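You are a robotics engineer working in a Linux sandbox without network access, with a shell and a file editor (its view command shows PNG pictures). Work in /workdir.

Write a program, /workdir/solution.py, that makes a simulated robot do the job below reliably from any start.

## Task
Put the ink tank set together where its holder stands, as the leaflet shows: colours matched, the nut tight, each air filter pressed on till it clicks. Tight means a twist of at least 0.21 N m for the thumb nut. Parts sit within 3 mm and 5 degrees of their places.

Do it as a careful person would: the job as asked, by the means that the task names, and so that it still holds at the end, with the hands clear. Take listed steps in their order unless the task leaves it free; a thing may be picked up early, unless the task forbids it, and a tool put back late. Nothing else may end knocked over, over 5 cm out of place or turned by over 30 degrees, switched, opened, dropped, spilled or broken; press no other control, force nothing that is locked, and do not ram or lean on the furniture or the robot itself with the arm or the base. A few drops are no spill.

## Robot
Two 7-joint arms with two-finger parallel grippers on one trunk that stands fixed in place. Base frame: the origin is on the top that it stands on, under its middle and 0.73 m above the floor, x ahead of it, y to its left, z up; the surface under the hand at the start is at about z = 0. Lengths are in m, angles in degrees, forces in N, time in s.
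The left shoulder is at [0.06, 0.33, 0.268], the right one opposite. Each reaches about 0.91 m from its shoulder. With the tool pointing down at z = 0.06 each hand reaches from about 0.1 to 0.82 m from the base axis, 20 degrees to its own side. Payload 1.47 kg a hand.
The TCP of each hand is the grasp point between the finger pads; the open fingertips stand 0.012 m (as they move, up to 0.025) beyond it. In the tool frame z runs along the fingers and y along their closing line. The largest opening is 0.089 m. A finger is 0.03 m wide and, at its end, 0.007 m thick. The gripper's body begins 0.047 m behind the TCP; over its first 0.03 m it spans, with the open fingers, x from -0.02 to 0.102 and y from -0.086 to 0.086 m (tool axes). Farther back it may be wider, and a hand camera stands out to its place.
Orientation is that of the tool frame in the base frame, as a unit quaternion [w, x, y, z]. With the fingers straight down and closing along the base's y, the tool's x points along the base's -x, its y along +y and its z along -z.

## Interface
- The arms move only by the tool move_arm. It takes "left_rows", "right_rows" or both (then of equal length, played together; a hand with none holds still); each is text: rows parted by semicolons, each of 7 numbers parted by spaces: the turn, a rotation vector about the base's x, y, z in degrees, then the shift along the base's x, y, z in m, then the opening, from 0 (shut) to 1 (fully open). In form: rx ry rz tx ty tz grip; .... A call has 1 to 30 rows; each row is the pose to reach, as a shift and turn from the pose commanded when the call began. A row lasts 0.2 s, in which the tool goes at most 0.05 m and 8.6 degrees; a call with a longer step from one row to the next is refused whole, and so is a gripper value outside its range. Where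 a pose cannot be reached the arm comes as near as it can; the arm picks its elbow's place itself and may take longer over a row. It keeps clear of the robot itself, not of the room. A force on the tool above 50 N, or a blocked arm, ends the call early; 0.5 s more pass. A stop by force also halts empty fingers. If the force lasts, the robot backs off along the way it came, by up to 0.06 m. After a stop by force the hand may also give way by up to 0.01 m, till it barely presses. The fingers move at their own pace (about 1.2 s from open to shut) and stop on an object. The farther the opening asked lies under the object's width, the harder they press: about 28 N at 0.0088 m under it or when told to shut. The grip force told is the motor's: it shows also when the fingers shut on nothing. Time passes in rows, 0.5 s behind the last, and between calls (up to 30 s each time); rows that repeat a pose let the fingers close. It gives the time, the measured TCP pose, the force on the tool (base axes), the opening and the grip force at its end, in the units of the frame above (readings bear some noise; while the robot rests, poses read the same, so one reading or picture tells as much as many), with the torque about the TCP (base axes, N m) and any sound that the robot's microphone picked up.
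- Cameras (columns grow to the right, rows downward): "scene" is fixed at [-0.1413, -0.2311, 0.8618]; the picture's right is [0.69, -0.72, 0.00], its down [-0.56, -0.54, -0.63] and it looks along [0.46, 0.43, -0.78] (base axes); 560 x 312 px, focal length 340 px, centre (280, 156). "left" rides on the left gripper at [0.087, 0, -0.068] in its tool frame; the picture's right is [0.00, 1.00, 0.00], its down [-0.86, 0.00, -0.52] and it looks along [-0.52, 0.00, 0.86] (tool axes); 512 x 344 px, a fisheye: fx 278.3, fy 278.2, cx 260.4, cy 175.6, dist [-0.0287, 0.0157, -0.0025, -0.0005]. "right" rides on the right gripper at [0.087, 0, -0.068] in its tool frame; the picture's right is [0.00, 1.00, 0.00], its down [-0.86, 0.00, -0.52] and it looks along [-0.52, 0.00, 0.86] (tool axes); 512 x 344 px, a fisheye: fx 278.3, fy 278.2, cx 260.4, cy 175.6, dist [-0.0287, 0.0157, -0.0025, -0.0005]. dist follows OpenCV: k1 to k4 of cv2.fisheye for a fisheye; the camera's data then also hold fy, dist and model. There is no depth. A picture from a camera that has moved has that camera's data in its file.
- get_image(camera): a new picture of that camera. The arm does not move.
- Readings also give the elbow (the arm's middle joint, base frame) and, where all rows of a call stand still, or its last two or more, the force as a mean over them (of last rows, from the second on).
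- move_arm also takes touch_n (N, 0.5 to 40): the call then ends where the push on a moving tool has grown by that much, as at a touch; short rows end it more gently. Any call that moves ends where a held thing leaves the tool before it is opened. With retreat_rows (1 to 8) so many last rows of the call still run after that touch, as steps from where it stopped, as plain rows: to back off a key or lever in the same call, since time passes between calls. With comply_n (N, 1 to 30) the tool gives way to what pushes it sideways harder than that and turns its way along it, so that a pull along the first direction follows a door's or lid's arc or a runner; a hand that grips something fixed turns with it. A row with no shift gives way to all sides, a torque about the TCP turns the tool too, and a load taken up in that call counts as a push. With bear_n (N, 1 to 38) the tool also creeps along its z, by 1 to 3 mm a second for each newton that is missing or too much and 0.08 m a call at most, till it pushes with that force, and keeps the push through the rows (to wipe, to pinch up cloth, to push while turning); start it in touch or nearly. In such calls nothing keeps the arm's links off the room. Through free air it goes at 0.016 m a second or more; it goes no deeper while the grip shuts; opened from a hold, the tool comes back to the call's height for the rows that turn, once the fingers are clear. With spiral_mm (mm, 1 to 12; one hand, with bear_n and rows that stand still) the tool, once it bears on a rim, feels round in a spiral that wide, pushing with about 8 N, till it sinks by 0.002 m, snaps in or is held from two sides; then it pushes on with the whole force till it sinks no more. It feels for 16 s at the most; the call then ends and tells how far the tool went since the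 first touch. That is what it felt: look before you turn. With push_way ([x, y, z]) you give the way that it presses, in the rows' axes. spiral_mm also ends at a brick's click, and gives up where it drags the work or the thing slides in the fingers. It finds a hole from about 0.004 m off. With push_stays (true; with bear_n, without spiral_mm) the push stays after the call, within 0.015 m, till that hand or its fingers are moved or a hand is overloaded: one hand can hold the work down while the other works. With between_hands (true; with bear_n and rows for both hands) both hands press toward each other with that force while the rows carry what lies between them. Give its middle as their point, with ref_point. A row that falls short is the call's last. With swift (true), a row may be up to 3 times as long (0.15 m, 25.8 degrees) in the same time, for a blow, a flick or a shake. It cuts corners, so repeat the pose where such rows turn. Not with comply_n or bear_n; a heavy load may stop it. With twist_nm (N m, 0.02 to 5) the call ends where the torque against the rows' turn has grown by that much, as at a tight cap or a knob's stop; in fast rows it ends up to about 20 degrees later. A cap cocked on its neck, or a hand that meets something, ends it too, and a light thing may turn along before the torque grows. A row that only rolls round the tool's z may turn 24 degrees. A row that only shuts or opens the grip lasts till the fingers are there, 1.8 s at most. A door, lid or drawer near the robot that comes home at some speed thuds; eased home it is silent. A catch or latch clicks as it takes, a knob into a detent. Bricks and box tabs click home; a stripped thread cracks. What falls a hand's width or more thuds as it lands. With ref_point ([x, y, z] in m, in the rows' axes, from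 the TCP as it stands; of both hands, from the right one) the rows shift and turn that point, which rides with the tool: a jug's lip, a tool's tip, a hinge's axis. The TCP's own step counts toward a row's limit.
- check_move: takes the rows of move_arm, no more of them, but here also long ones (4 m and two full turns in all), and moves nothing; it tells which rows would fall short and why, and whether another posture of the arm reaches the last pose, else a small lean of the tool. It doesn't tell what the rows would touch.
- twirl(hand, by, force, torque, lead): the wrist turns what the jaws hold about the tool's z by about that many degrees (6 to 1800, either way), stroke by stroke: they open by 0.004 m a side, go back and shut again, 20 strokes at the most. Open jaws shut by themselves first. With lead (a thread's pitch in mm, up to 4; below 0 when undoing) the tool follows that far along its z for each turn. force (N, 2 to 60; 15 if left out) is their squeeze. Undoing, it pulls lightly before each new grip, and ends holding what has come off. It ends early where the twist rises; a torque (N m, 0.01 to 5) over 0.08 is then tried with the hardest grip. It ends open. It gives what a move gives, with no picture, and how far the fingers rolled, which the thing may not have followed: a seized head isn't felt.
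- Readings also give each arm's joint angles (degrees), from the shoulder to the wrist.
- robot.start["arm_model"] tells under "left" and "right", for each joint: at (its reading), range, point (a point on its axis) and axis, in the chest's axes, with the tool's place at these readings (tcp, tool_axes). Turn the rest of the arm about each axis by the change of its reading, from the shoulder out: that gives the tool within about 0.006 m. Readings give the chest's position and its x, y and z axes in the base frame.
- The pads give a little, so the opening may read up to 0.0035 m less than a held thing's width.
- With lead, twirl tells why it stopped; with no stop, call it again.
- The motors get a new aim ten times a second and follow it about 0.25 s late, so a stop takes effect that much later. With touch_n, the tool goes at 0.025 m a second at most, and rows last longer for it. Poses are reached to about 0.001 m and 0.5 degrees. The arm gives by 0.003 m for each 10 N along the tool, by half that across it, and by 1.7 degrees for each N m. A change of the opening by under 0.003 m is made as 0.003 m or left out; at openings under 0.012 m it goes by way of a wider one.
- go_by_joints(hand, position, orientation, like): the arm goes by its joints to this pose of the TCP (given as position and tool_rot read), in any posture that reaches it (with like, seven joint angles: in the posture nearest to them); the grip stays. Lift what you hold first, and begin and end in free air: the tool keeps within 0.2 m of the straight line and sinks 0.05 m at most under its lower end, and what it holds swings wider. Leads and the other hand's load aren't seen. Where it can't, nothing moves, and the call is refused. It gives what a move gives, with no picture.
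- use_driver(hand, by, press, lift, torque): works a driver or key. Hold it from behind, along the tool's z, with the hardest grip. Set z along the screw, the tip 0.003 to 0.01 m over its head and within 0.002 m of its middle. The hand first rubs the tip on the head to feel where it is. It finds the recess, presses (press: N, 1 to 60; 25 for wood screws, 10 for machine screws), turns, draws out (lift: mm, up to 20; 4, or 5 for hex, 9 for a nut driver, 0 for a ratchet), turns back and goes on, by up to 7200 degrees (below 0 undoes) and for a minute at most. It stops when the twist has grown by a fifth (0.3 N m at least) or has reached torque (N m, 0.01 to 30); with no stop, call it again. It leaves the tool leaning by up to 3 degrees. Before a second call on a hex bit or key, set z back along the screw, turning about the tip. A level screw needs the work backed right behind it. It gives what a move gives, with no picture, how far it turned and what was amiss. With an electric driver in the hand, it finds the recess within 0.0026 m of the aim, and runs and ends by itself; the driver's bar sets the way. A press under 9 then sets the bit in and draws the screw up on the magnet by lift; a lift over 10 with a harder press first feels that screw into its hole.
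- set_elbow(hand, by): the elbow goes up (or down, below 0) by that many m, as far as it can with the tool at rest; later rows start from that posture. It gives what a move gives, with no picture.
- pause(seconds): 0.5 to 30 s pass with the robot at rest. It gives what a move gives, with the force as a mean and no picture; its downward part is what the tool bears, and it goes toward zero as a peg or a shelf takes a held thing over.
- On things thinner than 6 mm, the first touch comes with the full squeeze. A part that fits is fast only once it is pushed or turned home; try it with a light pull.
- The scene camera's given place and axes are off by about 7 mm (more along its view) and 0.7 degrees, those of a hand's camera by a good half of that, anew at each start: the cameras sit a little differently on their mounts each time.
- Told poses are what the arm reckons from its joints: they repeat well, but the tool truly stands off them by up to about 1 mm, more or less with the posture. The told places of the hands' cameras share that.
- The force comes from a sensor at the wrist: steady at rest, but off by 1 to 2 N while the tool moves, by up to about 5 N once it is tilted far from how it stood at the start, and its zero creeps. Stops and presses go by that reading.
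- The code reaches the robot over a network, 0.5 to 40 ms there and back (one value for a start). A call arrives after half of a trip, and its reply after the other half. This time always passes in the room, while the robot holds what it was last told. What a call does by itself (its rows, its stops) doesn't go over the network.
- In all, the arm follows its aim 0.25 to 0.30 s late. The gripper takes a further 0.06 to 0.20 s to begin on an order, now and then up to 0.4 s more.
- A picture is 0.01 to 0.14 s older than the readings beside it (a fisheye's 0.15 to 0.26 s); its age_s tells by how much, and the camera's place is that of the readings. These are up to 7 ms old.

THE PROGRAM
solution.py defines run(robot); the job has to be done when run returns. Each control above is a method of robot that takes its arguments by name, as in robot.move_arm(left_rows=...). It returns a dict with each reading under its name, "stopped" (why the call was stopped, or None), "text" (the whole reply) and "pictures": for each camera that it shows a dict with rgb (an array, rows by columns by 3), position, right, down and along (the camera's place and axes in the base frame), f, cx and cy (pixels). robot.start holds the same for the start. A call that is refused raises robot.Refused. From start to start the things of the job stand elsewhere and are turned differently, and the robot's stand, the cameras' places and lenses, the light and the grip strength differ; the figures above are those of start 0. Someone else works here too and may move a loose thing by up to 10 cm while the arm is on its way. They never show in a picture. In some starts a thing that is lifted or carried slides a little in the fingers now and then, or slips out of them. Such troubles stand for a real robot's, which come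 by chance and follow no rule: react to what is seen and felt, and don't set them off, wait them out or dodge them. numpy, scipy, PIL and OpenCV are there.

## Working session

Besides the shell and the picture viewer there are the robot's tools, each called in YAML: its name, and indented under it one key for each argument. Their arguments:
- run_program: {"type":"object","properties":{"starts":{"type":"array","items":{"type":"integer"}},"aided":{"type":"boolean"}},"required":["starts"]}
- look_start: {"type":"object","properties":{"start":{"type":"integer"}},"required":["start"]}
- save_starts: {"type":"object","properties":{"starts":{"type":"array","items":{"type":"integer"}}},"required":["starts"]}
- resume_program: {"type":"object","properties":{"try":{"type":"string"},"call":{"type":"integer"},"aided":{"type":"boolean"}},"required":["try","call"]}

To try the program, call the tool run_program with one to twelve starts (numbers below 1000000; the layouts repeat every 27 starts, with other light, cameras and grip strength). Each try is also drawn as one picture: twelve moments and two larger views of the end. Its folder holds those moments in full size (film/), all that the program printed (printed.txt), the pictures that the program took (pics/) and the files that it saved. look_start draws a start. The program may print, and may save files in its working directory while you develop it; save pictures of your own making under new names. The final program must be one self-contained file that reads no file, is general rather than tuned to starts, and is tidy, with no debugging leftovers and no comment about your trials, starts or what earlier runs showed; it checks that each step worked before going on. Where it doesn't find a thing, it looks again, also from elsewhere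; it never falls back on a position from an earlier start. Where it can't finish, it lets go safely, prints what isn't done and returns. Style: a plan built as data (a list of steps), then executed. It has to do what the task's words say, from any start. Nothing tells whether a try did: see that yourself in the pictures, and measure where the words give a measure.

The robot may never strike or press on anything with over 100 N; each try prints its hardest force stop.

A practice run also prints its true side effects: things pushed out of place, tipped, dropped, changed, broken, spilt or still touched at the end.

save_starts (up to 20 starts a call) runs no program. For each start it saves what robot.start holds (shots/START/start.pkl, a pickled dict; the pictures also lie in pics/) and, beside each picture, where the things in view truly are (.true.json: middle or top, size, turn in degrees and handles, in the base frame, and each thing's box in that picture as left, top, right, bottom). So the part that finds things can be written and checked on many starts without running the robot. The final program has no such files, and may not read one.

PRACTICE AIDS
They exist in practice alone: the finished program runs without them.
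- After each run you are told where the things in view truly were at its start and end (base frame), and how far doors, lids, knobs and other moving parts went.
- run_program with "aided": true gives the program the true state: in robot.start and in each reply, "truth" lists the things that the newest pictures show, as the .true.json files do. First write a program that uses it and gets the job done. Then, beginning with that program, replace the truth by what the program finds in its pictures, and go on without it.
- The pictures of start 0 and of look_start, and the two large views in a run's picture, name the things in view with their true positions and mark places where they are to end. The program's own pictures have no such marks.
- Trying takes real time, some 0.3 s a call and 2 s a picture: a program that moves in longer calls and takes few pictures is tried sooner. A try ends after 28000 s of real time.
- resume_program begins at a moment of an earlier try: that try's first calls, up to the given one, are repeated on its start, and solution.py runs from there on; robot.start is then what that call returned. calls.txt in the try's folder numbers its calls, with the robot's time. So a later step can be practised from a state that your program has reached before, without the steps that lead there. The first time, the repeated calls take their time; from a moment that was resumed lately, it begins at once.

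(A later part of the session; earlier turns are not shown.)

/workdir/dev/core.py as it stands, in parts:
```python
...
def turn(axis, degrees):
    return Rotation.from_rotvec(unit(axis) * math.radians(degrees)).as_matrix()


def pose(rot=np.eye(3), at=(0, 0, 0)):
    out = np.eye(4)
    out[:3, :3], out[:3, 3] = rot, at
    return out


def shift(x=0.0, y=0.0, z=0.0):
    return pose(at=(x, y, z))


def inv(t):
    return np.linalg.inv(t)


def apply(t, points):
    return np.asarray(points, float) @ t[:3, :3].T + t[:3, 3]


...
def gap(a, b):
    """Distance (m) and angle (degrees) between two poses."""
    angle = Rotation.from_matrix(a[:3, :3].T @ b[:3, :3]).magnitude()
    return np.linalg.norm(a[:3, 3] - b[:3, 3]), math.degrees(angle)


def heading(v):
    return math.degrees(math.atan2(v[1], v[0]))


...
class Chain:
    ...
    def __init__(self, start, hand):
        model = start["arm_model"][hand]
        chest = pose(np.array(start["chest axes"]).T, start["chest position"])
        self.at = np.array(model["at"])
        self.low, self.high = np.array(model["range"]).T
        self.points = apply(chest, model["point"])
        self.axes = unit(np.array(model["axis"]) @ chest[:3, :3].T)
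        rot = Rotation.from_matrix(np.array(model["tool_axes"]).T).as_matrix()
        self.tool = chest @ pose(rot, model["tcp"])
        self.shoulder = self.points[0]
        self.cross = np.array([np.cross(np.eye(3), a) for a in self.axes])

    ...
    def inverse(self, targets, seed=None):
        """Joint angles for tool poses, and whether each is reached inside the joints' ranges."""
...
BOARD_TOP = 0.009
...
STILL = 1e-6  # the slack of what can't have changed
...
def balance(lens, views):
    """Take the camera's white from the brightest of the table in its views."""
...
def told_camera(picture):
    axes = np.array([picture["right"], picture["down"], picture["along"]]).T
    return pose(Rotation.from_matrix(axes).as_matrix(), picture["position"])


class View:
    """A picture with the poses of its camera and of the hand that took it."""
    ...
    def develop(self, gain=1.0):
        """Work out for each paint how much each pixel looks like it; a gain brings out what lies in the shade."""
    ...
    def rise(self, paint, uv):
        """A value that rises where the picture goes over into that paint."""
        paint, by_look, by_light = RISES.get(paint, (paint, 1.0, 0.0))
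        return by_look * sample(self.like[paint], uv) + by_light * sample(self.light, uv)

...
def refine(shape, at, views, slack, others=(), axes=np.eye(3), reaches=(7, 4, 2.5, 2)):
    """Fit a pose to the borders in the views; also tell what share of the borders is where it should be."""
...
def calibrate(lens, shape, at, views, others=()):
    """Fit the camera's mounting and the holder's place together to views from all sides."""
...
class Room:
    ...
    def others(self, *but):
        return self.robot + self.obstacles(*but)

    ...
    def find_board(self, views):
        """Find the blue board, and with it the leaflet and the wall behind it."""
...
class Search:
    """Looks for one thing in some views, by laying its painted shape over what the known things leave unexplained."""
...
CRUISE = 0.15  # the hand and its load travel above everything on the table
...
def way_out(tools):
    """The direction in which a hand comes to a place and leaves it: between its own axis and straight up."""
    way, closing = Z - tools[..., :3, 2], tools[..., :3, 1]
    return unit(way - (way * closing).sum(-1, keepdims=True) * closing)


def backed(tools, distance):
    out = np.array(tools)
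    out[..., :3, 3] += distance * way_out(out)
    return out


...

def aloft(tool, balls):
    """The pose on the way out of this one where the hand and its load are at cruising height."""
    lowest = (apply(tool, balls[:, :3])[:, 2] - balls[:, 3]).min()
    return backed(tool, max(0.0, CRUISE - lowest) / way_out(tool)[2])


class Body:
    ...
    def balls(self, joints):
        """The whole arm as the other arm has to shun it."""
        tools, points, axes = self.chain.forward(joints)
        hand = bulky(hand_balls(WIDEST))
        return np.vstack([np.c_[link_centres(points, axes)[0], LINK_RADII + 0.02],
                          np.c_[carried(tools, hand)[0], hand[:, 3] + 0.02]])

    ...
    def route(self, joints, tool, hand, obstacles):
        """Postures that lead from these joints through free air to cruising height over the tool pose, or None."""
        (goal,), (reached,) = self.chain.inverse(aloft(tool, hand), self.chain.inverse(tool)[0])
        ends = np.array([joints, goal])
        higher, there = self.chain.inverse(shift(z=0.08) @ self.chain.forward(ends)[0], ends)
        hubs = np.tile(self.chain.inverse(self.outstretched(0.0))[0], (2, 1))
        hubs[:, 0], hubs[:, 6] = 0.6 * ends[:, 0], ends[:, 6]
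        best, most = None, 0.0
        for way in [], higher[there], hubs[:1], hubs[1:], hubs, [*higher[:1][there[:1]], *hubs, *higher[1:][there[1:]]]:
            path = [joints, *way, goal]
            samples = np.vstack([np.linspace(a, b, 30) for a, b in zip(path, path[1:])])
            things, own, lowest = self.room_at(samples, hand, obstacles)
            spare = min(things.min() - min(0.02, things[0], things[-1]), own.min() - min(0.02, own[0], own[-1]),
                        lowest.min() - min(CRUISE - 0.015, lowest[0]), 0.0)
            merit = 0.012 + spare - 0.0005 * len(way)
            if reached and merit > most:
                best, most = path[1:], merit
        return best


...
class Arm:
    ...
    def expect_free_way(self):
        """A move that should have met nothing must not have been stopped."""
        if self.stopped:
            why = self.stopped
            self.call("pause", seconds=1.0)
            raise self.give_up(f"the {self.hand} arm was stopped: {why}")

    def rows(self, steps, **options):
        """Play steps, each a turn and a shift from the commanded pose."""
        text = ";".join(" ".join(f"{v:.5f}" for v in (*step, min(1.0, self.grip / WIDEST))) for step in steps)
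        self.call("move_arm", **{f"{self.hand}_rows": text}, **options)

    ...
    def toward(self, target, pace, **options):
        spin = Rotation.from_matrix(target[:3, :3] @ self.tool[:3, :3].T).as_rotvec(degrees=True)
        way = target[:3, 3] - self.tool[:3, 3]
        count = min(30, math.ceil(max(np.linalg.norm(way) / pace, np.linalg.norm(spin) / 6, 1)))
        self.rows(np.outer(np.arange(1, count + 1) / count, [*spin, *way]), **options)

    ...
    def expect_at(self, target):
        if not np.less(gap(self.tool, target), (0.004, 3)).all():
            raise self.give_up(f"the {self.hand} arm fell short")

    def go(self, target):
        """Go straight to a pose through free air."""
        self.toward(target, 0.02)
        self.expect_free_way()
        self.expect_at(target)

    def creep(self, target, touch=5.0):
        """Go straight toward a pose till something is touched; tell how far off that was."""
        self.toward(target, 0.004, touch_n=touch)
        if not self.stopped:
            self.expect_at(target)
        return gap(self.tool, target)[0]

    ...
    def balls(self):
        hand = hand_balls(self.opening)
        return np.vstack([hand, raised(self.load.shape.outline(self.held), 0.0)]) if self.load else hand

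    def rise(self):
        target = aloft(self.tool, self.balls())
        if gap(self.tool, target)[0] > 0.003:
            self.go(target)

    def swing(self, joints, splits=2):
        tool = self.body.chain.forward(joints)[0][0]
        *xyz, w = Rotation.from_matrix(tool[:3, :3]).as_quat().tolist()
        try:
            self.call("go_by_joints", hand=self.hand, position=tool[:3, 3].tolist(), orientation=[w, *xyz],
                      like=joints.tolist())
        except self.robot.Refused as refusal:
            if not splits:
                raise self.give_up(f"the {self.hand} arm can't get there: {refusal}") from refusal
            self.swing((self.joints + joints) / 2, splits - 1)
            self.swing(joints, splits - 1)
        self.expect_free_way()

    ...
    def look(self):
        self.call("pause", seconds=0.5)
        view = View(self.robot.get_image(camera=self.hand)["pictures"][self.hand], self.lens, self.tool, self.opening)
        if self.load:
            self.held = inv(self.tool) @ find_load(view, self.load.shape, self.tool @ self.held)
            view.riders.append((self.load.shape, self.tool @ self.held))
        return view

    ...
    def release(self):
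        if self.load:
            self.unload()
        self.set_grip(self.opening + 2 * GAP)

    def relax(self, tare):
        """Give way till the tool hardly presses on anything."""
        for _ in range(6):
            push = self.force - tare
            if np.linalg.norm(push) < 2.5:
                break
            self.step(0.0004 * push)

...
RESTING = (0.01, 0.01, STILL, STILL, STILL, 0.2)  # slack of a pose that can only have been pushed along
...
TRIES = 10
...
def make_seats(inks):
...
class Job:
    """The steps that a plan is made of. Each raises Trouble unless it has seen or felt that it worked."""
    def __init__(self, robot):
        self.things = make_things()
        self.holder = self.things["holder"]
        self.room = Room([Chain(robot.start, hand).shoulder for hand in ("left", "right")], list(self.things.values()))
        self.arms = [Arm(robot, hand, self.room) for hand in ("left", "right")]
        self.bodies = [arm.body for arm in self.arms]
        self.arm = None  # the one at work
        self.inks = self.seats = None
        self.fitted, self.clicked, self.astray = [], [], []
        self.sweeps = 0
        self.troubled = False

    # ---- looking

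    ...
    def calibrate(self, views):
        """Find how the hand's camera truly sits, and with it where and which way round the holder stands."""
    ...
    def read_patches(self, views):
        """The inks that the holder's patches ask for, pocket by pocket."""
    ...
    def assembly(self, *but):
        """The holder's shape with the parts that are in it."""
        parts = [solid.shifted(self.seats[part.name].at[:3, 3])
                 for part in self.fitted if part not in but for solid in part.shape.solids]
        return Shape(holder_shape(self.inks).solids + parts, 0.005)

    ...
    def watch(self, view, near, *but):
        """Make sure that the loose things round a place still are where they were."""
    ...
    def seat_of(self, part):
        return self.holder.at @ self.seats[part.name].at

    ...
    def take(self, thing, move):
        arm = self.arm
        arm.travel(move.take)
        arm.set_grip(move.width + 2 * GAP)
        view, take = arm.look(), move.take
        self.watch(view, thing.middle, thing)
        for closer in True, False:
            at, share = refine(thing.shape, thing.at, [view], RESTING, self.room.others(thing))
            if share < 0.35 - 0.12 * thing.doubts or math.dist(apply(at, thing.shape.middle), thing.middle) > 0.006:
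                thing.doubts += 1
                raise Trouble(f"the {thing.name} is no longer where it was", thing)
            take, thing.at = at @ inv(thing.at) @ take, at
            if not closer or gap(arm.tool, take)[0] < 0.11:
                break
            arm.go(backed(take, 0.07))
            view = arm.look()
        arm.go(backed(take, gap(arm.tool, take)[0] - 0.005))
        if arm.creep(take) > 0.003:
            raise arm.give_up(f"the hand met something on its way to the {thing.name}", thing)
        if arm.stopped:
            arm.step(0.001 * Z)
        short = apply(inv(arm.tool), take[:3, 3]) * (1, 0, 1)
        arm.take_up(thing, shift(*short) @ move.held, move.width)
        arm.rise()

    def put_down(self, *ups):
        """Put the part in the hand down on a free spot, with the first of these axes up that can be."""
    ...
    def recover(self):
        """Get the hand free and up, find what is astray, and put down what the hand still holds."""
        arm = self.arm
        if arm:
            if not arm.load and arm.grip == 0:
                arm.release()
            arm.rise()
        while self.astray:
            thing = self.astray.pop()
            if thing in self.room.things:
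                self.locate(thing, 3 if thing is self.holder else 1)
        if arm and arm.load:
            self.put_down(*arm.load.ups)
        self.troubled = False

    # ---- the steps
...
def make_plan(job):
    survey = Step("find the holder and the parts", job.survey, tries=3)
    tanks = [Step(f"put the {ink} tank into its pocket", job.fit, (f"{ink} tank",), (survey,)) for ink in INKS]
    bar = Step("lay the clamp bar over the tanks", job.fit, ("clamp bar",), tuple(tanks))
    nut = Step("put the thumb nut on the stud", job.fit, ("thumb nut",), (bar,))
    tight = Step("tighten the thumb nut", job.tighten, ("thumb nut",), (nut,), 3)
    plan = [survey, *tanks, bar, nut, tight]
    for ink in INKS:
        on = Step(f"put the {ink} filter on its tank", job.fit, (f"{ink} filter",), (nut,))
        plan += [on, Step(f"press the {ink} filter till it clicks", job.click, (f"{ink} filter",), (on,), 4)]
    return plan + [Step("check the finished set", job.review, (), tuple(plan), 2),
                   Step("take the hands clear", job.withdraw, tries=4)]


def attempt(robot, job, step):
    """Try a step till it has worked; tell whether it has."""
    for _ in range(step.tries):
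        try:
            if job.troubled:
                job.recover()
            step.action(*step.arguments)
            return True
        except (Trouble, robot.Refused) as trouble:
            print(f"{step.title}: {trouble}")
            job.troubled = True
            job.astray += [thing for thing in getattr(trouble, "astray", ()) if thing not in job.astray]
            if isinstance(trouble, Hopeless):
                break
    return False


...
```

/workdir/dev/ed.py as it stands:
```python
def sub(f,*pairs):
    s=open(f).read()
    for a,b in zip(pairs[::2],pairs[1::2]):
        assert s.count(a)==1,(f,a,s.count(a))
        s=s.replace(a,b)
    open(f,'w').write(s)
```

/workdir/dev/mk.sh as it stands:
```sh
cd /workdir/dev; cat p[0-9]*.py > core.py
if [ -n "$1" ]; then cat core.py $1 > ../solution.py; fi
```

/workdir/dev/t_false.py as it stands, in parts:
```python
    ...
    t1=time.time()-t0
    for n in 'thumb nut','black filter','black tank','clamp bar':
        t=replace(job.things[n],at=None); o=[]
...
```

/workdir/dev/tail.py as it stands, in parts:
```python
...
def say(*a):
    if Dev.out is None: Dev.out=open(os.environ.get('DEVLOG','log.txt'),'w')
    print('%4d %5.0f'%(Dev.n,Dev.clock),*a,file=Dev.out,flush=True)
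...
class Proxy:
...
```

View /tmp/a.png

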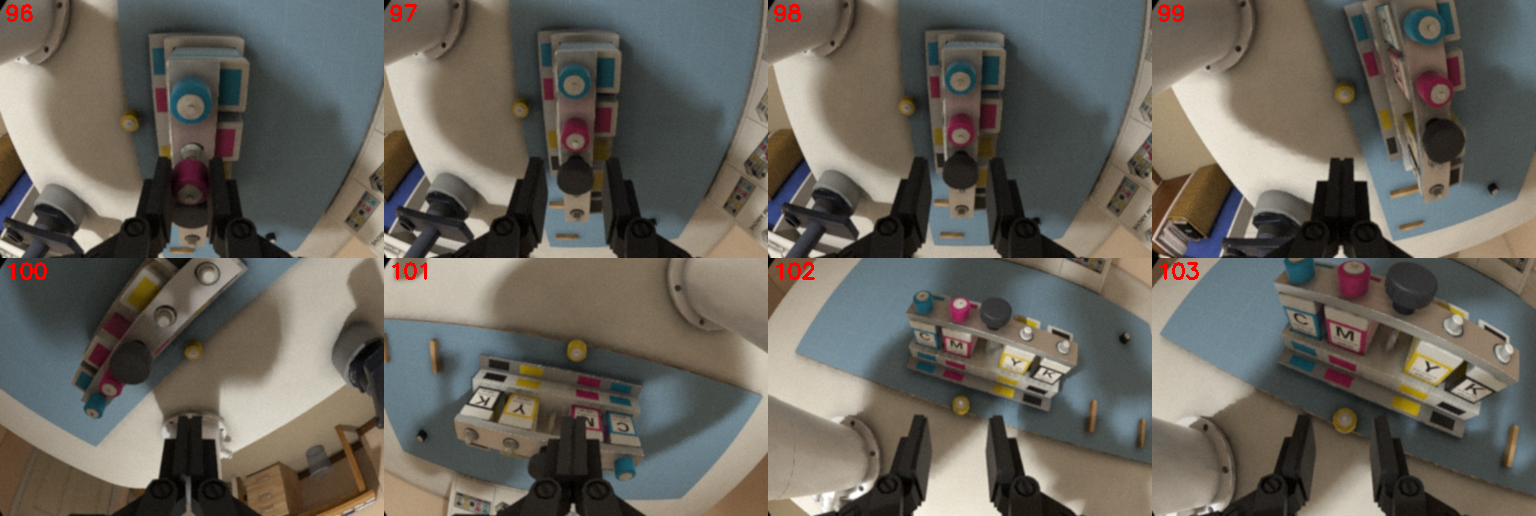

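```bash
cd /workdir/dev; grep -n "^def refine" -A32 p4_vision.py; grep -n "STILL\b" p*.py | head -20; cat p7_things.py; sed -n 1,72p p5_find.py
```

```text
219:def refine(shape, at, views, slack, others=(), axes=np.eye(3), reaches=(7, 4, 2.5, 2)):
220-    """Fit a pose to the borders in the views; also tell what share of the borders is where it should be."""
221-    pivot = pose(axes, apply(at, shape.middle))
222-    rest = inv(pivot) @ at
223-    x = np.zeros(6)
224-    for reach in reaches:
225-        matches = [view.match(shape, pivot @ nudge(x) @ rest, reach, others) for view in views]
226-        weight = np.concatenate([m.weight for m in matches])
227-        if len(weight) < 8:
228-            return at, 0.0
229-
230-        def misses(trial):
231-            return np.concatenate([m.misses(pivot @ nudge(trial) @ rest) for m in matches])
232-
233-        x = solve(misses, x, weight, slack, reach / 4)
234-    return pivot @ nudge(x) @ rest, weight[np.abs(misses(x)) < 1].sum() / sum(m.expected for m in matches)
235-
236-
237-def calibrate(lens, shape, at, views, others=()):
238-    """Fit the camera's mounting and the holder's place together to views from all sides."""
239-    slack = [0.004, 0.004, 0.006, 0.006, 0.006, 0.006, 0.02, 0.02, 0.0003, 0.0005, 0.0005, 0.1]
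240-    x = np.r_[lens.error, np.zeros(6)]
241-    for reach in (12, 8, 5, 3, 2):
242-        matches = [view.match(shape, at @ nudge(x[6:]), reach, others) for view in views]
243-        weight = np.concatenate([m.weight for m in matches])
244-
245-        def misses(trial):
246-            lens.error = trial[:6]
247-            return np.concatenate([m.misses(at @ nudge(trial[6:])) for m in matches])
248-
249-        x = solve(misses, x, 0.1 * weight, slack, reach / 4)
250-    return at @ nudge(x[6:]), weight[np.abs(misses(x)) < 1].sum() / max(1, sum(m.expected for m in matches))
251-
p4_vision.py:5:STILL = 1e-6  # the slack of what can't have changed
p4_vision.py:265:                     STILL, 0.05 if len(swings) > 1 else STILL, STILL]
p9_job.py:7:RESTING = (0.01, 0.01, STILL, STILL, STILL, 0.2)  # slack of a pose that can only have been pushed along


# ---------------------------------------------------------------- the things of the job

def skew_holds(shape):
    """Holds at a slant to a round part's axis, and end to end: they get it out of corners where it lies."""
    holds = []
    for slant in 22, 45, 68, 90:
        closing = turn(Y, -slant) @ X
        low, high = (side * min(solid.lowest(side * closing) for solid in shape.bulk) for side in (1, -1))
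        holds.append(Hold(closing, high - low, (low + high) / 2 / closing[2], firmness=-4.0))
    return holds


def make_things():
    """The holder and its parts by name, in the order in which they are best told from each other."""
    nut_ups, filter_ups = (Z, Y, -Z, turn(X, -61) @ Z), (Z, Y, turn(X, -151) @ Z)
    all_round = tuple(range(0, 360, 15))
    tank_holds = (Hold(X, 0.05, 0.058, True), Hold(X, 0.05, 0.04), Hold(X, 0.05, 0.07),
                  Hold(Y, 0.034, 0.04), Hold(Y, 0.034, 0.058), Hold(Y, 0.034, 0.07),
                  Hold(X, 0.05, 0.018, firmness=-2.0), Hold(Y, 0.034, 0.018, firmness=-2.0))
    bar_holds = (Hold(X, 0.028, 0.003, True), Hold(X, 0.028, 0.008, True),
                 *(Hold(X, 0.028, 0.008, firmness=-80 * offset, offset=offset) for offset in (0.025, 0.05)))
    nut_holds = (Hold(X, 0.03, 0.021, True), Hold(X, 0.03, 0.018), *skew_holds(nut_shape()))
    filter_holds = (Hold(X, 0.021, 0.009, True), Hold(X, 0.021, 0.013), *skew_holds(filter_shape(PATCH)))
    things = [Thing("holder", holder_shape(), WHITE),
              Thing("clamp bar", bar_shape(), METAL, (Z,), (0, 180), bar_holds, (BLOCK_HEIGHT, 0.0)),
              *(Thing(f"{name} tank", tank_shape(ink), ink, (Z, X, -X, Y, -Y), (0,), tank_holds)
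                for name, ink in INKS.items()),
              Thing("thumb nut", nut_shape(), BLACK, nut_ups, all_round, nut_holds),
              *(Thing(f"{name} filter", filter_shape(ink), ink, filter_ups, all_round, filter_holds, rights=20.0)
                for name, ink in INKS.items())]
    return {thing.name: thing for thing in things}


# ---------------------------------------------------------------- the room, and finding things in it

AREA = np.array([[0.02, -0.32], [0.62, 0.70]])  # the part of the table that is worked on
TABLE = np.array([[-0.04, -0.39], [0.71, 0.74]])  # and all of it, where a dropped part may roll
SPOTS = np.stack(np.meshgrid(*[np.linspace(-1, 1, 28)] * 2), -1).reshape(-1, 2)
LEVEL = (0.01, 0.01, 0.002, 0.01, 0.01, 0.2)  # slack of a pose that rests flat, and of one that may lean
LEANING = (0.01, 0.01, 0.01, 0.2, 0.2, 0.2)


def lattice(middle, reach, step):
    n = int(reach / step + 0.5)
    return middle + step * np.stack(np.meshgrid(*[np.arange(-n, n + 1)] * 2), -1).reshape(-1, 2)


def raised(xy, z):
    return np.concatenate([xy, np.broadcast_to(z, xy.shape[:-1])[..., None]], -1)


def overlap(points, shape, at):
    """How deep the points reach into a shape (below 0: how far they stay off it)."""
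    return -shape.distance(apply(inv(at), points)).min()


def upward(axis):
    """The shortest turn that brings an axis to point up."""
    return turn(np.cross(axis, Z) + 1e-9 * X, math.degrees(math.acos(np.clip(axis @ Z, -1, 1))))


def attitudes(up):
    """All round, the turns that bring an axis to point up."""
    return np.array([turn(Z, yaw) @ upward(up) for yaw in range(0, 360, 15)])


@dataclass(eq=False)
class Thing:
    name: str
    shape: Shape
    paint: int  # what tells it best from the ground
    ups: tuple = (Z,)  # its axes that may point up at rest
    spins: tuple = (0,)  # the turns about its own z that leave it the same
    holds: tuple = ()
    props: tuple = (0.0,)  # how high over the ground it may rest
    rights: float = 0.0  # the lean from which it safely settles upright
    at: np.ndarray = None
    doubts: int = 0  # how often it has been looked for anew on suspicion

    @property
    def is_round(self):
        return len(self.spins) > 2

    @property
    def plain(self):
        """The rank from which a sighting counts: small black things have many look-alikes, the holder loose parts."""
        return 0.58 if self.is_round and self.paint == BLACK else 0.35 if self.paint == WHITE else 0.45

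    @property
    def middle(self):
        return apply(self.at, self.shape.middle)

    def twins(self, at):
        """The poses in which it is the same as in this one; of a round thing's, the first has a level x."""
        level = heading((at[2, 1], -at[2, 0])) if self.is_round and abs(at[2, 2]) < 0.99 else 0
        return np.array([at @ pose(turn(Z, level + spin)) for spin in self.spins])

    def rested(self, rot, xy, level):
        """Its pose when turned so, with its middle over xy and its lowest point on that level."""
        lowest = min(solid.lowest(rot[2]) for solid in self.shape.bulk)
        return pose(rot, (*(xy - rot[:2] @ self.shape.middle), level - lowest))
```

```bash
cd /workdir/dev; sed -n 1,20p p4_vision.py; sed -n 196,218p p4_vision.py; sed -n 251,280p p4_vision.py; cat p0_head.py
```

```text
# ---------------------------------------------------------------- pictures

STILL = 1e-6  # the slack of what can't have changed
RISES = {BLACK: (BLACK, 0.5, -1.0), WHITE: (METAL, 0.7, 0.7), HOLLOW: (HOLLOW, 0.0, -1.0)}
SLIDES = [(0.0, [0], [0], [0]),  # the odds of a kind of slide, and its shifts aside, shifts down and swings to try
          (-0.08, [0], [0.002, 0.005, 0.008, 0.011, -0.003], [0]),
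          (-0.16, [0], [0, 0.005], [0, -6, 6, -13, 13, -22, 22]),
          (-0.2, [-0.008, -0.004, 0.004, 0.008], [0, 0.005], [0]),
          (-0.25, [0, -0.008, 0.008], np.arange(0.014, 0.06, 0.004), [0, -9, 9])]


def ramp(x, zero, one):
    return np.clip((x - zero) / (one - zero), 0, 1)


def sample(image, uv, how=cv2.INTER_LINEAR):
    """The image's values between pixels."""
    flat = np.float32(uv).reshape(-1, 2)
    points: np.ndarray
    target: np.ndarray
    normal: np.ndarray
    weight: np.ndarray
    expected: int

    def misses(self, at):
        return ((self.view.project(apply(at, self.points)) - self.target) * self.normal).sum(1)


def solve(misses, start, weight, slack, scale, prior=None):
    """Robust least squares; slack is how far each unknown may be expected to lie from its prior."""
    x = np.array(start, float)
    prior = np.zeros(len(x)) if prior is None else prior
    for _ in range(4):
        r = misses(x)
        jac = np.stack([(misses(x + 1e-6 * e) - r) / 1e-6 for e in np.eye(len(x))], 1)
        w = weight / (1 + (r / scale) ** 2)
        normal = jac.T @ (w[:, None] * jac) + np.diag(1 / np.square(slack))
        x -= np.linalg.solve(normal, jac.T @ (w * r) + (x - prior) / np.square(slack))
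    return x




def find_load(view, shape, at):
    """Where a part now is between the pads: likeliest where it was, else slid the way it hangs, else swung."""
    closing = view.tool[:3, 1]
    aside = unit(np.cross(Z, closing))
    pads = pose(np.array([aside, closing, np.cross(aside, closing)]).T, view.tool[:3, 3])
    fingers, view.riders = view.riders, []  # they hide nothing that lies between them
    best, most = at, 0.25
    for odds, asides, downs, swings in SLIDES:
        downs = [z for z in downs if z < max(0.012, shape.high[2] - 0.03)]  # only a tall part stays in over a long way
        for x, z, swing in product(asides, downs, swings) if most < 0.8 + odds else ():
            start = pads @ pose(turn(Y, swing), (x, 0, z)) @ inv(pads) @ at
            slack = [0.002 if len(asides) > 1 else 0.0004, 0.0005, 0.002 if len(downs) > 1 else 0.0006,
                     STILL, 0.05 if len(swings) > 1 else STILL, STILL]
            fit, share = refine(shape, start, [view], slack, axes=pads[:3, :3], reaches=(6, 3, 2))
            if share + odds > most:
                best, most = fit, share + odds
    view.riders = fingers
    return best
"""Put the ink tank set together in its holder: tanks, clamp bar, thumb nut and air filters.

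Every part is a painted model that is fitted to the hand camera's pictures; the holder serves to calibrate that camera.
A part is gripped as it has to go in, or else first stood on a free spot. Each step makes sure by sight, touch or sound
that it has worked, and is tried again from a new look if it hasn't. The plan is at the end of the file.
"""
import math
from dataclasses import dataclass, replace
from itertools import permutations, product

import cv2
import numpy as np
from scipy.spatial.transform import Rotation


# ---------------------------------------------------------------- poses

X, Y, Z = np.eye(3)


def unit(v):
    v = np.asarray(v, float)
    return v / (np.linalg.norm(v, axis=-1, keepdims=True) + 1e-12)


def turn(axis, degrees):
    return Rotation.from_rotvec(unit(axis) * math.radians(degrees)).as_matrix()


def pose(rot=np.eye(3), at=(0, 0, 0)):
    out = np.eye(4)
    out[:3, :3], out[:3, 3] = rot, at
    return out


def shift(x=0.0, y=0.0, z=0.0):
    return pose(at=(x, y, z))


def inv(t):
    return np.linalg.inv(t)


def apply(t, points):
    return np.asarray(points, float) @ t[:3, :3].T + t[:3, 3]


def nudge(v):
    """The pose of a shift (m) followed by a rotation vector (rad)."""
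    return pose(Rotation.from_rotvec(v[3:]).as_matrix(), v[:3])


def gap(a, b):
    """Distance (m) and angle (degrees) between two poses."""
    angle = Rotation.from_matrix(a[:3, :3].T @ b[:3, :3]).magnitude()
    return np.linalg.norm(a[:3, 3] - b[:3, 3]), math.degrees(angle)


def heading(v):
    return math.degrees(math.atan2(v[1], v[0]))


def tilt_of(t):
    return math.degrees(math.acos(np.clip(t[2, 2], -1, 1)))


def tool_down(at, side, lean=0.0):
    """Fingers down, the camera on the side with that heading; lean swings the tips toward that side."""
    return pose(turn(Z, side) @ turn(Y, -lean) @ np.diag([1.0, -1.0, -1.0]), at)
```

```bash
cd /workdir/dev; python3 - <<'E'
from ed import sub
sub('p6_plan.py','''def aloft(tool, balls):
    """The pose on the way out of this one where the hand and its load are at cruising height."""
    lowest = (apply(tool, balls[:, :3])[:, 2] - balls[:, 3]).min()
    return backed(tool, max(0.0, CRUISE - lowest) / way_out(tool)[2])
''','''def aloft(tool, balls, way):
    """The pose on that way out of this one where the hand and its load are at cruising height."""
    lowest = (apply(tool, balls[:, :3])[:, 2] - balls[:, 3]).min()
    return shift(*max(0.0, CRUISE - lowest) / way[2] * way) @ tool
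''','''self.chain.inverse(aloft(tool, hand), self.chain.inverse(tool)[0])''','''self.chain.inverse(aloft(tool, hand, way_out(tool)), self.chain.inverse(tool)[0])''')
sub('p8_arm.py','''    def rise(self):
        target = aloft(self.tool, self.balls())
        if gap(self.tool, target)[0] > 0.003:
            self.go(target)
''','''    def rise(self):
        """Go up to cruising height; where the robot's own body bars the usual way, feel along others."""
        gently = {"touch_n": 6.0}
        for way, options in (way_out(self.tool), {}), (Z, gently), (Z + X, gently):
            target = aloft(self.tool, self.balls(), way)
            if gap(self.tool, target)[0] < 0.004:
                return
            self.toward(target, 0.02, **options)
            self.expect_free_way()
        self.expect_at(target)
''','''    def relax(self, tare):''','''    def let_down(self):
        """Lower the load where it is till it touches something, and let go of it."""
        self.creep(backed(self.tool, -self.tool[2, 3] / way_out(self.tool)[2]), 4.0)
        self.release()

    def relax(self, tare):''')
sub('p9_job.py','''RESTING = (0.01, 0.01, STILL, STILL, STILL, 0.2)  # slack of a pose that can only have been pushed along
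''','''RESTING = (0.01, 0.01, STILL, STILL, STILL, 0.2)  # slack of a pose that can only have been pushed along
UPRIGHT = (0.01, 0.01, STILL, STILL, STILL, STILL)  # and of a round part's on its end, whose turn no picture shows
''','''        self.troubled = False

    # ---- looking''','''        self.troubles = 0  # since it last recovered

    # ---- looking''','''        self.watch(view, thing.middle, thing)
        for closer in True, False:
            at, share = refine(thing.shape, thing.at, [view], RESTING, self.room.others(thing))
''','''        self.watch(view, thing.middle, thing)
        slack = UPRIGHT if thing.is_round and abs(thing.at[2, 2]) > 0.95 else RESTING
        for closer in True, False:
            at, share = refine(thing.shape, thing.at, [view], slack, self.room.others(thing))
''','''        if arm:
            if not arm.load and arm.grip == 0:
''','''        if arm:
            if arm.load and self.troubles > TRIES - 3:  # it can't be brought anywhere
                self.astray.append(arm.load)
                arm.let_down()
            if not arm.load and arm.grip == 0:
''','''            self.put_down(*arm.load.ups)
        self.troubled = False
''','''            self.put_down(*arm.load.ups)
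        self.troubles = 0
''','''job.withdraw, tries=4)]''','''job.withdraw)]''','''            if job.troubled:''','''            if job.troubles:''','''            job.troubled = True
''','''            job.troubles += 1
''')
E
grep -n "troubled\|aloft" p*.py tail*.py t_*.py; sh mk.sh; python3 -m py_compile core.py; awk 'length>120' core.py; cat ../runs/031_start197/printed.txt; ls ../runs/029_start174 ../runs/029_start187; ls -la ../runs/*/calls.pkl | wc -l
```

```text
p6_plan.py:86:def aloft(tool, balls, way):
p6_plan.py:176:        (goal,), (reached,) = self.chain.inverse(aloft(tool, hand, way_out(tool)), self.chain.inverse(tool)[0])
p8_arm.py:104:            target = aloft(self.tool, self.balls(), way)
The set is put together.
../runs/029_start174:
calls.pkl
calls.txt
film.png
log.txt
printed.txt
solution.py

../runs/029_start187:
calls.pkl
calls.txt
film.png
log.txt
printed.txt
solution.py
33
```

```bash
cd /workdir/dev; grep -n "def toolof" -A4 devlib.py; cat > tail_203.py <<'E'

# ---- dev: go on from the stuck moment of 031_start203
import glob, json
def run(robot):
    d='/workdir/runs/031_start203/pics/'
    def loadpic(p):
        j=json.load(open(p[:-3]+'json')); j['rgb']=cv2.imread(p)[...,::-1].copy(); return j
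    base=pickle.load(open('/workdir/shots/14/start.pkl','rb'))
    o=robot.pause(seconds=.5); pics={h:robot.get_image(camera=h)['pictures'][h] for h in ('left','right')}
    class R: pass
    r=R(); r.Refused=robot.Refused; r.start=dict(o,arm_model=base['arm_model'],pictures=pics)
    for n in 'move_arm','pause','get_image','go_by_joints','twirl': setattr(r,n,getattr(robot,n))
    r=Proxy(r); job=Job(r); arm=job.arm=job.arms[0]
    mount=inv(arm.tool)@told_camera(pics['left'])
    P=sorted([p for p in glob.glob(d+'*.png') if not p.split('/')[-1].startswith('000')],key=lambda s:int(s.split('/')[-1].split('_')[0]))
    V=[View(p,arm.lens,told_camera(p)@inv(mount),.088) for p in map(loadpic,P[:14])]
    balance(arm.lens,V[:10]); job.room.find_board(V[:10])
    job.holder.at=Search(job.room,job.holder,V[:10]).run()[0].at
    for v in V[10:]: v.develop()
    job.calibrate(V[10:]); job.inks=job.read_patches(V[10:]); job.room.find_board(V); job.seats=make_seats(job.inks)
    for t in list(job.things.values())[1:]:
        if t.name not in('yellow filter','black filter'):
            job.room.things.remove(t); job.fitted.append(t); t.at=job.seat_of(t)
    job.holder.shape=job.assembly()
    for one, other in permutations(job.arms): one.body.neighbour = other.body.balls(other.body.chain.inverse(other.body.parking)[0])
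    t=job.things['yellow filter']; job.room.things.remove(t)
    take=backed(arm.tool,-0.12); t.at=pose(turn(Z,heading(take[:3,1])),(0.19,0.188,BOARD_TOP))
    arm.load,arm.held,arm.width,arm.grip=t,inv(take)@t.at,0.021,0.0
    job.troubles=TROUBLES
    plan=make_plan(job); k=[s.arguments for s in plan].index(('yellow filter',))
    for s in plan[k:]: attempt(r,job,s)
    say('END')
E
(cat core.py tail.py tail_203.py; echo "TROUBLES=1") > ../solution.py
```

```text
6:def toolof(r,h):
7-    w,x,y,z=r[h+'_tool_rot']; return pose(Rotation.from_quat([x,y,z,w]).as_matrix(),r[h+'_position'])
8-def whiten(lens,views):
9-    px=[]
10-    for v in views:
```

resume_program:
  try: "031_start203"
  call: 472

```text
start 203: the program ran to its end; ended at 1209 s after 203 calls; force stops 0; side effects: none; picture: runs/033_start203/film.png
truly, at the start (base frame, m): cyan ink tank middle [0.412, 0.301, 0.059], turned -167.0 degrees; magenta ink tank middle [0.12, 0.462, 0.017], turned -126.0 degrees; yellow ink tank middle [0.361, 0.431, 0.059], turned 7.0 degrees; black ink tank middle [0.161, 0.369, 0.05], turned 18.0 degrees; clamp bar middle [0.232, -0.065, 0.026], turned -90.0 degrees; cyan air filter middle [0.315, -0.181, 0.02], turned -147.0 degrees; magenta air filter middle [0.404, 0.073, 0.02], turned 25.0 degrees; yellow air filter middle [0.19, 0.188, 0.02], turned 157.0 degrees; black air filter middle [0.416, -0.082, 0.02], turned 127.0 degrees; thumb nut middle [0.149, 0.034, 0.014], turned -98.0 degrees; leaflet middle [0.635, 0.175, 0.133], turned -90.0 degrees; tank holder middle [0.262, 0.175, 0.064], turned -90.0 degrees; blue project board middle [0.355, 0.175, 0.011], turned -90.0 degrees
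truly, at the end (base frame, m): cyan ink tank middle [0.27, 0.253, 0.067], turned -90.0 degrees; magenta ink tank middle [0.27, 0.211, 0.067], turned -90.0 degrees; yellow ink tank middle [0.27, 0.139, 0.067], turned -90.0 degrees; black ink tank middle [0.27, 0.096, 0.067], turned -90.0 degrees; clamp bar middle [0.261, 0.174, 0.102], turned 90.0 degrees; cyan air filter middle [0.26, 0.253, 0.12], turned -150.0 degrees; magenta air filter middle [0.26, 0.211, 0.121], turned 30.0 degrees; yellow air filter middle [0.26, 0.139, 0.12], turned 39.0 degrees; black air filter middle [0.26, 0.096, 0.12], turned 128.0 degrees; thumb nut middle [0.26, 0.175, 0.121], turned -36.0 degrees; box of coloured card middle [-0.005, -0.63, 0.039], turned 180.0 degrees
put the yellow filter on its tank: there is no place for the yellow filter
put the yellow filter on its tank: there is no place for the yellow filter
put the yellow filter on its tank: there is no place for the yellow filter
put the yellow filter on its tank: there is no place for the yellow filter
put the yellow filter on its tank: there is no place for the yellow filter
put the yellow filter on its tank: there is no place for the yellow filter
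put the yellow filter on its tank: there is no place for the yellow filter
```

```bash
cd /workdir; cut -c1-220 runs/033_start203/log.txt | sed -n 1,75p; python3 -c "
from PIL import Image; print(Image.open('runs/031_start203/film.png').size)"
```

```text
   0     0   board ('[360.3 176.5 0.0] tilt 0.0 yaw 0.0', '[171.3 369.7 9.0]')
   0     0   search holder pic 0 10 views: [265.5 176.8 9.0] tilt 0.0 yaw -0.1 q 0.78 sh 0.53
   0     0   search holder pic 0 4 views: [259.0 173.8 4.7] tilt 1.9 yaw 0.6 q 0.83 sh 0.36
   0     0   calibrate [260.4 174.7 9.0] tilt 0.0 yaw -0.2 share 0.83 [2.1 1.8 5.4 -2.7 0.9 -0.1]
   0     0   calibrate [280.5 174.7 9.0] tilt 0.0 yaw 179.8 share 0.63 [2.1 1.8 5.5 -2.9 0.8 -0.2]
   0     0   inks (1, 2, 3, 4)
   0     0   board ('[356.0 174.6 0.0] tilt 0.0 yaw 0.0', '[168.7 368.6 9.0]')
   0     0 STEP put the yellow filter on its tank
   1   902     . move_arm  [151.8 156.5 125.5] F [-0.5, 0.1, -0.1] op 0.0209   ["left hand out of reach, approached as far as the arm can: row 1 (row 1: the arm would meet the robot's body; short by 0.019 m and 0.0 degre
   2   905     . move_arm {'touch_n': 6.0} [151.6 156.7 177.1] F [-0.4, 0.0, 0.1] op 0.0209   
   4   906   in hand pic 1 d [0.0 0.0 0.0] rot 0.0 shares 0.00 0.20
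   4   906 TROUBLE there is no place for the yellow filter
   6   908   in hand pic 2 d [0.0 0.0 0.0] rot 0.0 shares 0.00 0.14
   6   908 TROUBLE there is no place for the yellow filter
   8   909   in hand pic 3 d [0.0 0.0 0.0] rot 0.0 shares 0.00 0.19
   8   909 TROUBLE there is no place for the yellow filter
  10   910   in hand pic 4 d [0.0 0.0 0.0] rot 0.0 shares 0.00 0.19
  10   910 TROUBLE there is no place for the yellow filter
  12   912   in hand pic 5 d [0.0 0.0 0.0] rot 0.0 shares 0.00 0.18
  12   912 TROUBLE there is no place for the yellow filter
  14   913   in hand pic 6 d [0.0 0.0 0.0] rot 0.0 shares 0.00 0.18
  14   913 TROUBLE there is no place for the yellow filter
  16   914   in hand pic 7 d [0.0 0.0 0.0] rot 0.0 shares 0.00 0.16
  16   914 TROUBLE there is no place for the yellow filter
  17   922     . move_arm {'touch_n': 4.0} [199.7 197.1 43.4] F [-0.9, 0.2, 1.0] op 0.0209  the force on the tool changed by as much as was asked; the commanded p 
  18   923     . move_arm  [199.8 196.3 43.5] F [-1.5, 0.9, 1.1] op 0.0323   
  19   925   route 2
  29   938   search yellow filter pic 10 3 views: [206.9 203.1 9.0] tilt 0.0 yaw 4.8 q 0.82 sh 0.92
  38   951   search yellow filter pic 13 3 views: [207.0 203.3 9.0] tilt 0.0 yaw -2.4 q 0.87 sh 0.94
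  38   951   move L merit 5.9 w 0.021 up [0. 0. 1.] tool [196.8 198.0 41.9] tilt 150.0 yaw -152.4 held [6.5 -0.0 34.2]
  40   963     . move_arm  [164.4 181.1 178.9] F [-0.2, 0.1, 0.2] op 0.0323   
  42   964   watch pic 14 ['holder 0.61/678']
  42   964   refine pic 14 r 0.018 d [0.1 0.3 0.0] rot [-0.  0.  0.] share 0.77
  45   966   refine pic 15 r 0.018 d [0.5 -0.3 0.0] rot [0. 0. 0.] share 0.73
  46   967     . move_arm  [182.9 190.4 104.4] F [-0.3, 0.0, 0.1] op 0.0323   
  47   971     . move_arm {'touch_n': 5.0} [197.3 197.9 42.1] F [0.3, 0.1, 0.1] op 0.0323   
  48   972     . move_arm  [197.3 197.9 42.1] F [0.1, 0.3, 0.3] op 0.0204   
  51   976   in hand pic 16 d [-0.2 -0.7 -0.3] rot 0.0 shares 0.35 0.35
  51   976   move L merit 10.0 w 0.021 up None tool [416.0 194.6 37.0] tilt 180.0 yaw -90.0 held [0.0 0.0 28.0]
  51   976   route 2
  55   985   in hand pic 17 d [-0.2 0.2 -0.1] rot 0.0 shares 0.37 0.37
  55   985   watch pic 17 ['holder 0.55/593']
  56   992     . move_arm {'touch_n': 5.0} [416.4 209.8 53.4] F [0.0, 0.2, 0.1] op 0.0204   
  57   993     . move_arm {'touch_n': 5.0} [416.9 206.3 49.8] F [-0.1, 0.3, 0.1] op 0.0204   
  58   994     . move_arm {'touch_n': 4.0} [416.9 206.6 42.1] F [-0.1, 0.6, 0.5] op 0.0204  the force on the tool changed by as much as was asked; the commanded p 
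  59   996     . move_arm  [416.9 206.5 42.1] F [-0.1, 0.3, 0.1] op 0.0321   
  60   998   put down [416.5 194.7 9.0] tilt 0.2 yaw -179.6
  69  1010   search yellow filter pic 20 3 views: [417.1 194.9 9.0] tilt 0.0 yaw -0.1 q 0.81 sh 0.90
  69  1010   move L merit 10.0 w 0.021 up None tool [417.1 194.9 37.0] tilt 180.0 yaw 89.9 held [0.0 0.0 28.0]
  71  1018     . move_arm  [417.4 194.4 174.8] F [-0.1, 0.2, -0.2] op 0.0321   
  73  1019   watch pic 21 ['holder 0.56/497']
  73  1019   refine pic 21 r 0.018 d [-0.5 -0.1 0.0] rot [-0. -0.  0.] share 0.96
  76  1021   refine pic 22 r 0.018 d [-0.1 -0.3 0.0] rot [ 0. -0.  0.] share 0.99
  77  1022     . move_arm  [416.3 194.9 101.6] F [-0.5, 0.4, -0.3] op 0.0321   
  78  1026     . move_arm {'touch_n': 5.0} [416.4 194.6 37.4] F [0.0, 0.0, 0.1] op 0.0321   
  79  1027     . move_arm  [416.4 194.6 37.3] F [0.0, 0.2, 0.0] op 0.0209   
  83  1032   in hand pic 23 d [-0.1 -0.7 -0.1] rot 0.0 shares 0.59 0.61
  83  1032   refine pic 23 r 0.131 d [-0.5 0.3 0.3] rot [-0.  -0.   0.1] share 0.74
  84  1034     . move_arm {'touch_n': 5.0} [260.2 138.9 155.0] F [-0.1, 0.1, 0.1] op 0.0209   
  86  1036   in hand pic 24 d [-0.1 -0.3 0.1] rot 0.0 shares 0.55 0.56
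  86  1036   refine pic 24 r 0.131 d [-0.4 -0.3 0.5] rot [-0.  -0.   0.1] share 0.75
  87  1037     . move_arm  [260.1 139.1 150.2] F [-0.1, 0.2, -0.1] op 0.0209   
  88  1038     . move_arm  [260.2 139.1 150.3] F [0.0, 0.2, -0.2] op 0.0209   
  89  1040     . move_arm {'touch_n': 5.0} [260.4 138.6 138.5] F [-0.9, 0.1, 0.9] op 0.0209  the force on the tool changed by as much as was asked; the commanded p 
  89  1040   lowered True off [0.1 -0.4 1.0] rest 1.3
  90  1041     . move_arm  [260.4 138.7 138.4] F [-0.1, 0.3, 0.0] op 0.0328   
  91  1042     . move_arm  [260.5 138.9 188.7] F [0.1, 0.2, 0.3] op 0.0328   
  93  1043   refine pic 25 r 0.131 d [0.3 0.2 0.2] rot [-0. -0. -0.] share 0.66
  93  1043   seated yellow filter 0.0 [0.94 0.93]
  93  1043 STEP press the yellow filter till it clicks
  93  1043   route 2
  97  1050   refine pic 26 r 0.131 d [1.2 -0.4 0.1] rot [ 0.   0.  -0.2] share 0.52
  98  1051     . move_arm  [260.0 138.6 174.4] F [0.0, 0.1, 0.2] op 0.0   
  99  1052     . move_arm  [260.4 138.5 165.1] F [0.3, -0.1, 0.2] op 0.0   
 100  1054     . move_arm {'touch_n': 3.0} [260.7 138.1 156.0] F [-0.1, 0.4, 1.0] op 0.0  the force on the tool changed by as much as was asked; the commanded p 
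(1280, 1000)
```

View /workdir/runs/031_start203/film.png

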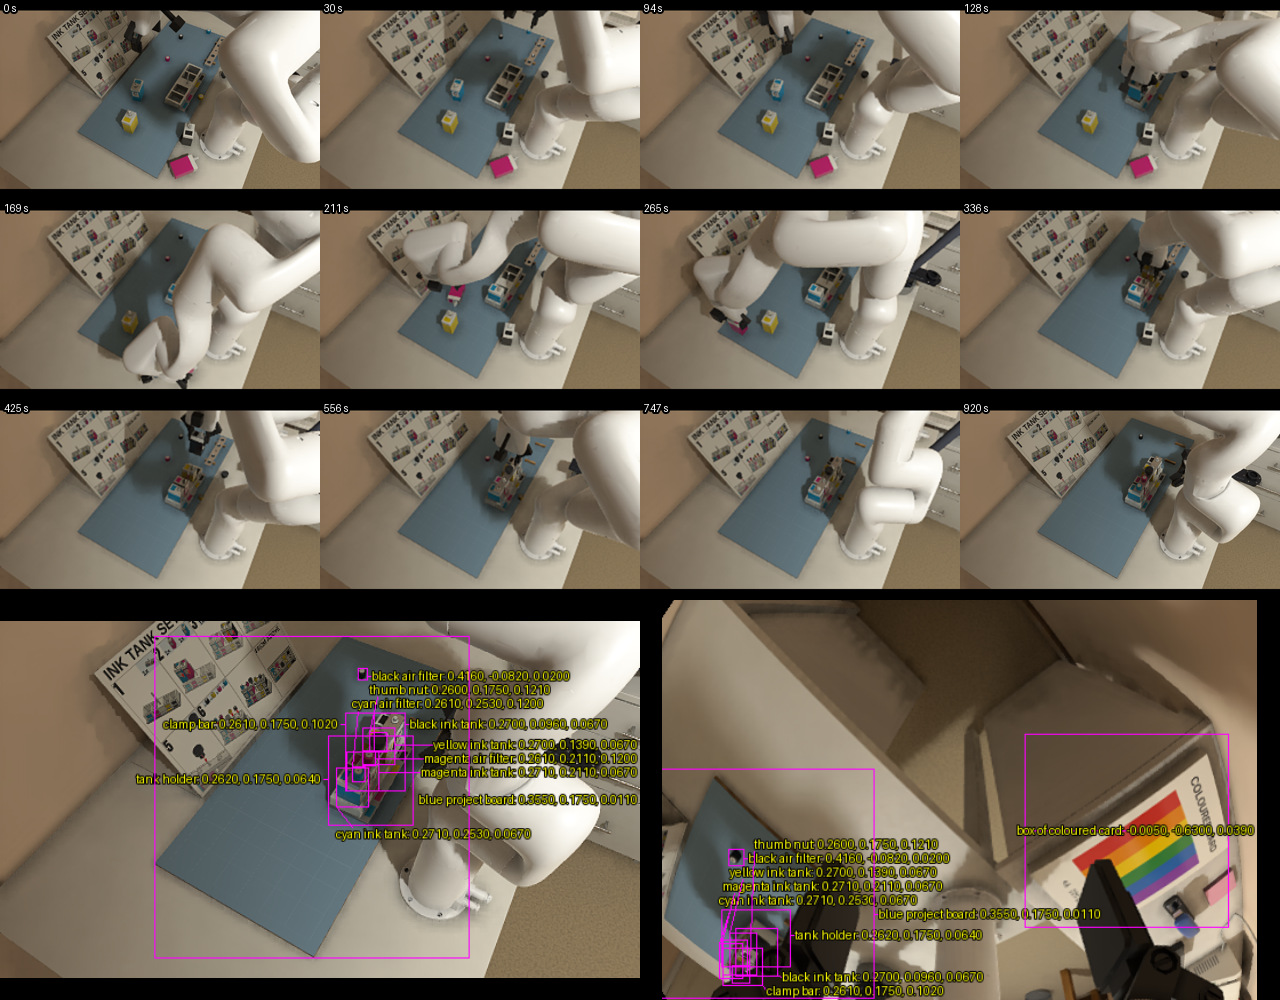

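```bash
cd /workdir/dev; sed -i 's/backed(arm.tool,-0.12)/backed(arm.tool,-0.0906)/' tail_203.py; sed -i 's/for s in plan\[k:\]: attempt(r,job,s)/for s in plan[k:k+2]+plan[-1:]: attempt(r,job,s)/' tail_203.py; (cat core.py tail.py tail_203.py; echo "TROUBLES=1") > ../solution.py; python3 -c "
from PIL import Image; Image.open('/workdir/runs/032_start203/film.png').crop((100,640,660,840)).resize((1120,400)).save('/tmp/a.png')"
```

```text
(no output)
```

View /tmp/a.png

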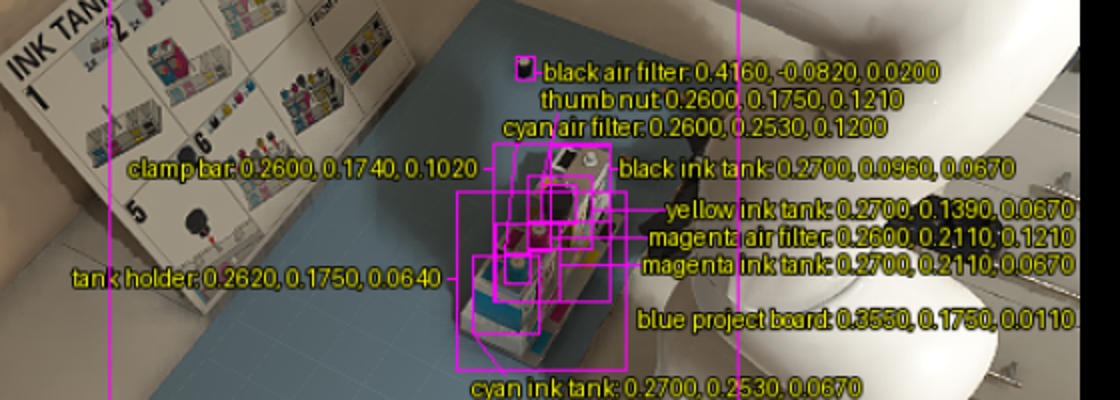

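resume_program:
  try: "031_start203"
  call: 472

```text
start 203: the program ran to its end; ended at 1015 s after 74 calls; force stops 0; side effects: none; picture: runs/034_start203/film.png
truly, at the start (base frame, m): cyan ink tank middle [0.412, 0.301, 0.059], turned -167.0 degrees; magenta ink tank middle [0.12, 0.462, 0.017], turned -126.0 degrees; yellow ink tank middle [0.361, 0.431, 0.059], turned 7.0 degrees; black ink tank middle [0.161, 0.369, 0.05], turned 18.0 degrees; clamp bar middle [0.232, -0.065, 0.026], turned -90.0 degrees; cyan air filter middle [0.315, -0.181, 0.02], turned -147.0 degrees; magenta air filter middle [0.404, 0.073, 0.02], turned 25.0 degrees; yellow air filter middle [0.19, 0.188, 0.02], turned 157.0 degrees; black air filter middle [0.416, -0.082, 0.02], turned 127.0 degrees; thumb nut middle [0.149, 0.034, 0.014], turned -98.0 degrees; leaflet middle [0.635, 0.175, 0.133], turned -90.0 degrees; tank holder middle [0.262, 0.175, 0.064], turned -90.0 degrees; blue project board middle [0.355, 0.175, 0.011], turned -90.0 degrees
truly, at the end (base frame, m): cyan ink tank middle [0.27, 0.253, 0.067], turned -90.0 degrees; magenta ink tank middle [0.27, 0.211, 0.067], turned -90.0 degrees; yellow ink tank middle [0.27, 0.139, 0.067], turned -90.0 degrees; black ink tank middle [0.27, 0.096, 0.067], turned -90.0 degrees; clamp bar middle [0.26, 0.174, 0.102], turned 90.0 degrees; cyan air filter middle [0.26, 0.253, 0.12], turned -150.0 degrees; magenta air filter middle [0.26, 0.211, 0.121], turned 30.0 degrees; yellow air filter middle [0.26, 0.139, 0.12], turned -108.0 degrees; black air filter middle [0.416, -0.082, 0.02], turned 127.0 degrees; thumb nut middle [0.26, 0.175, 0.121], turned -36.0 degrees; box of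 coloured card middle [-0.005, -0.63, 0.039], turned 180.0 degrees
```

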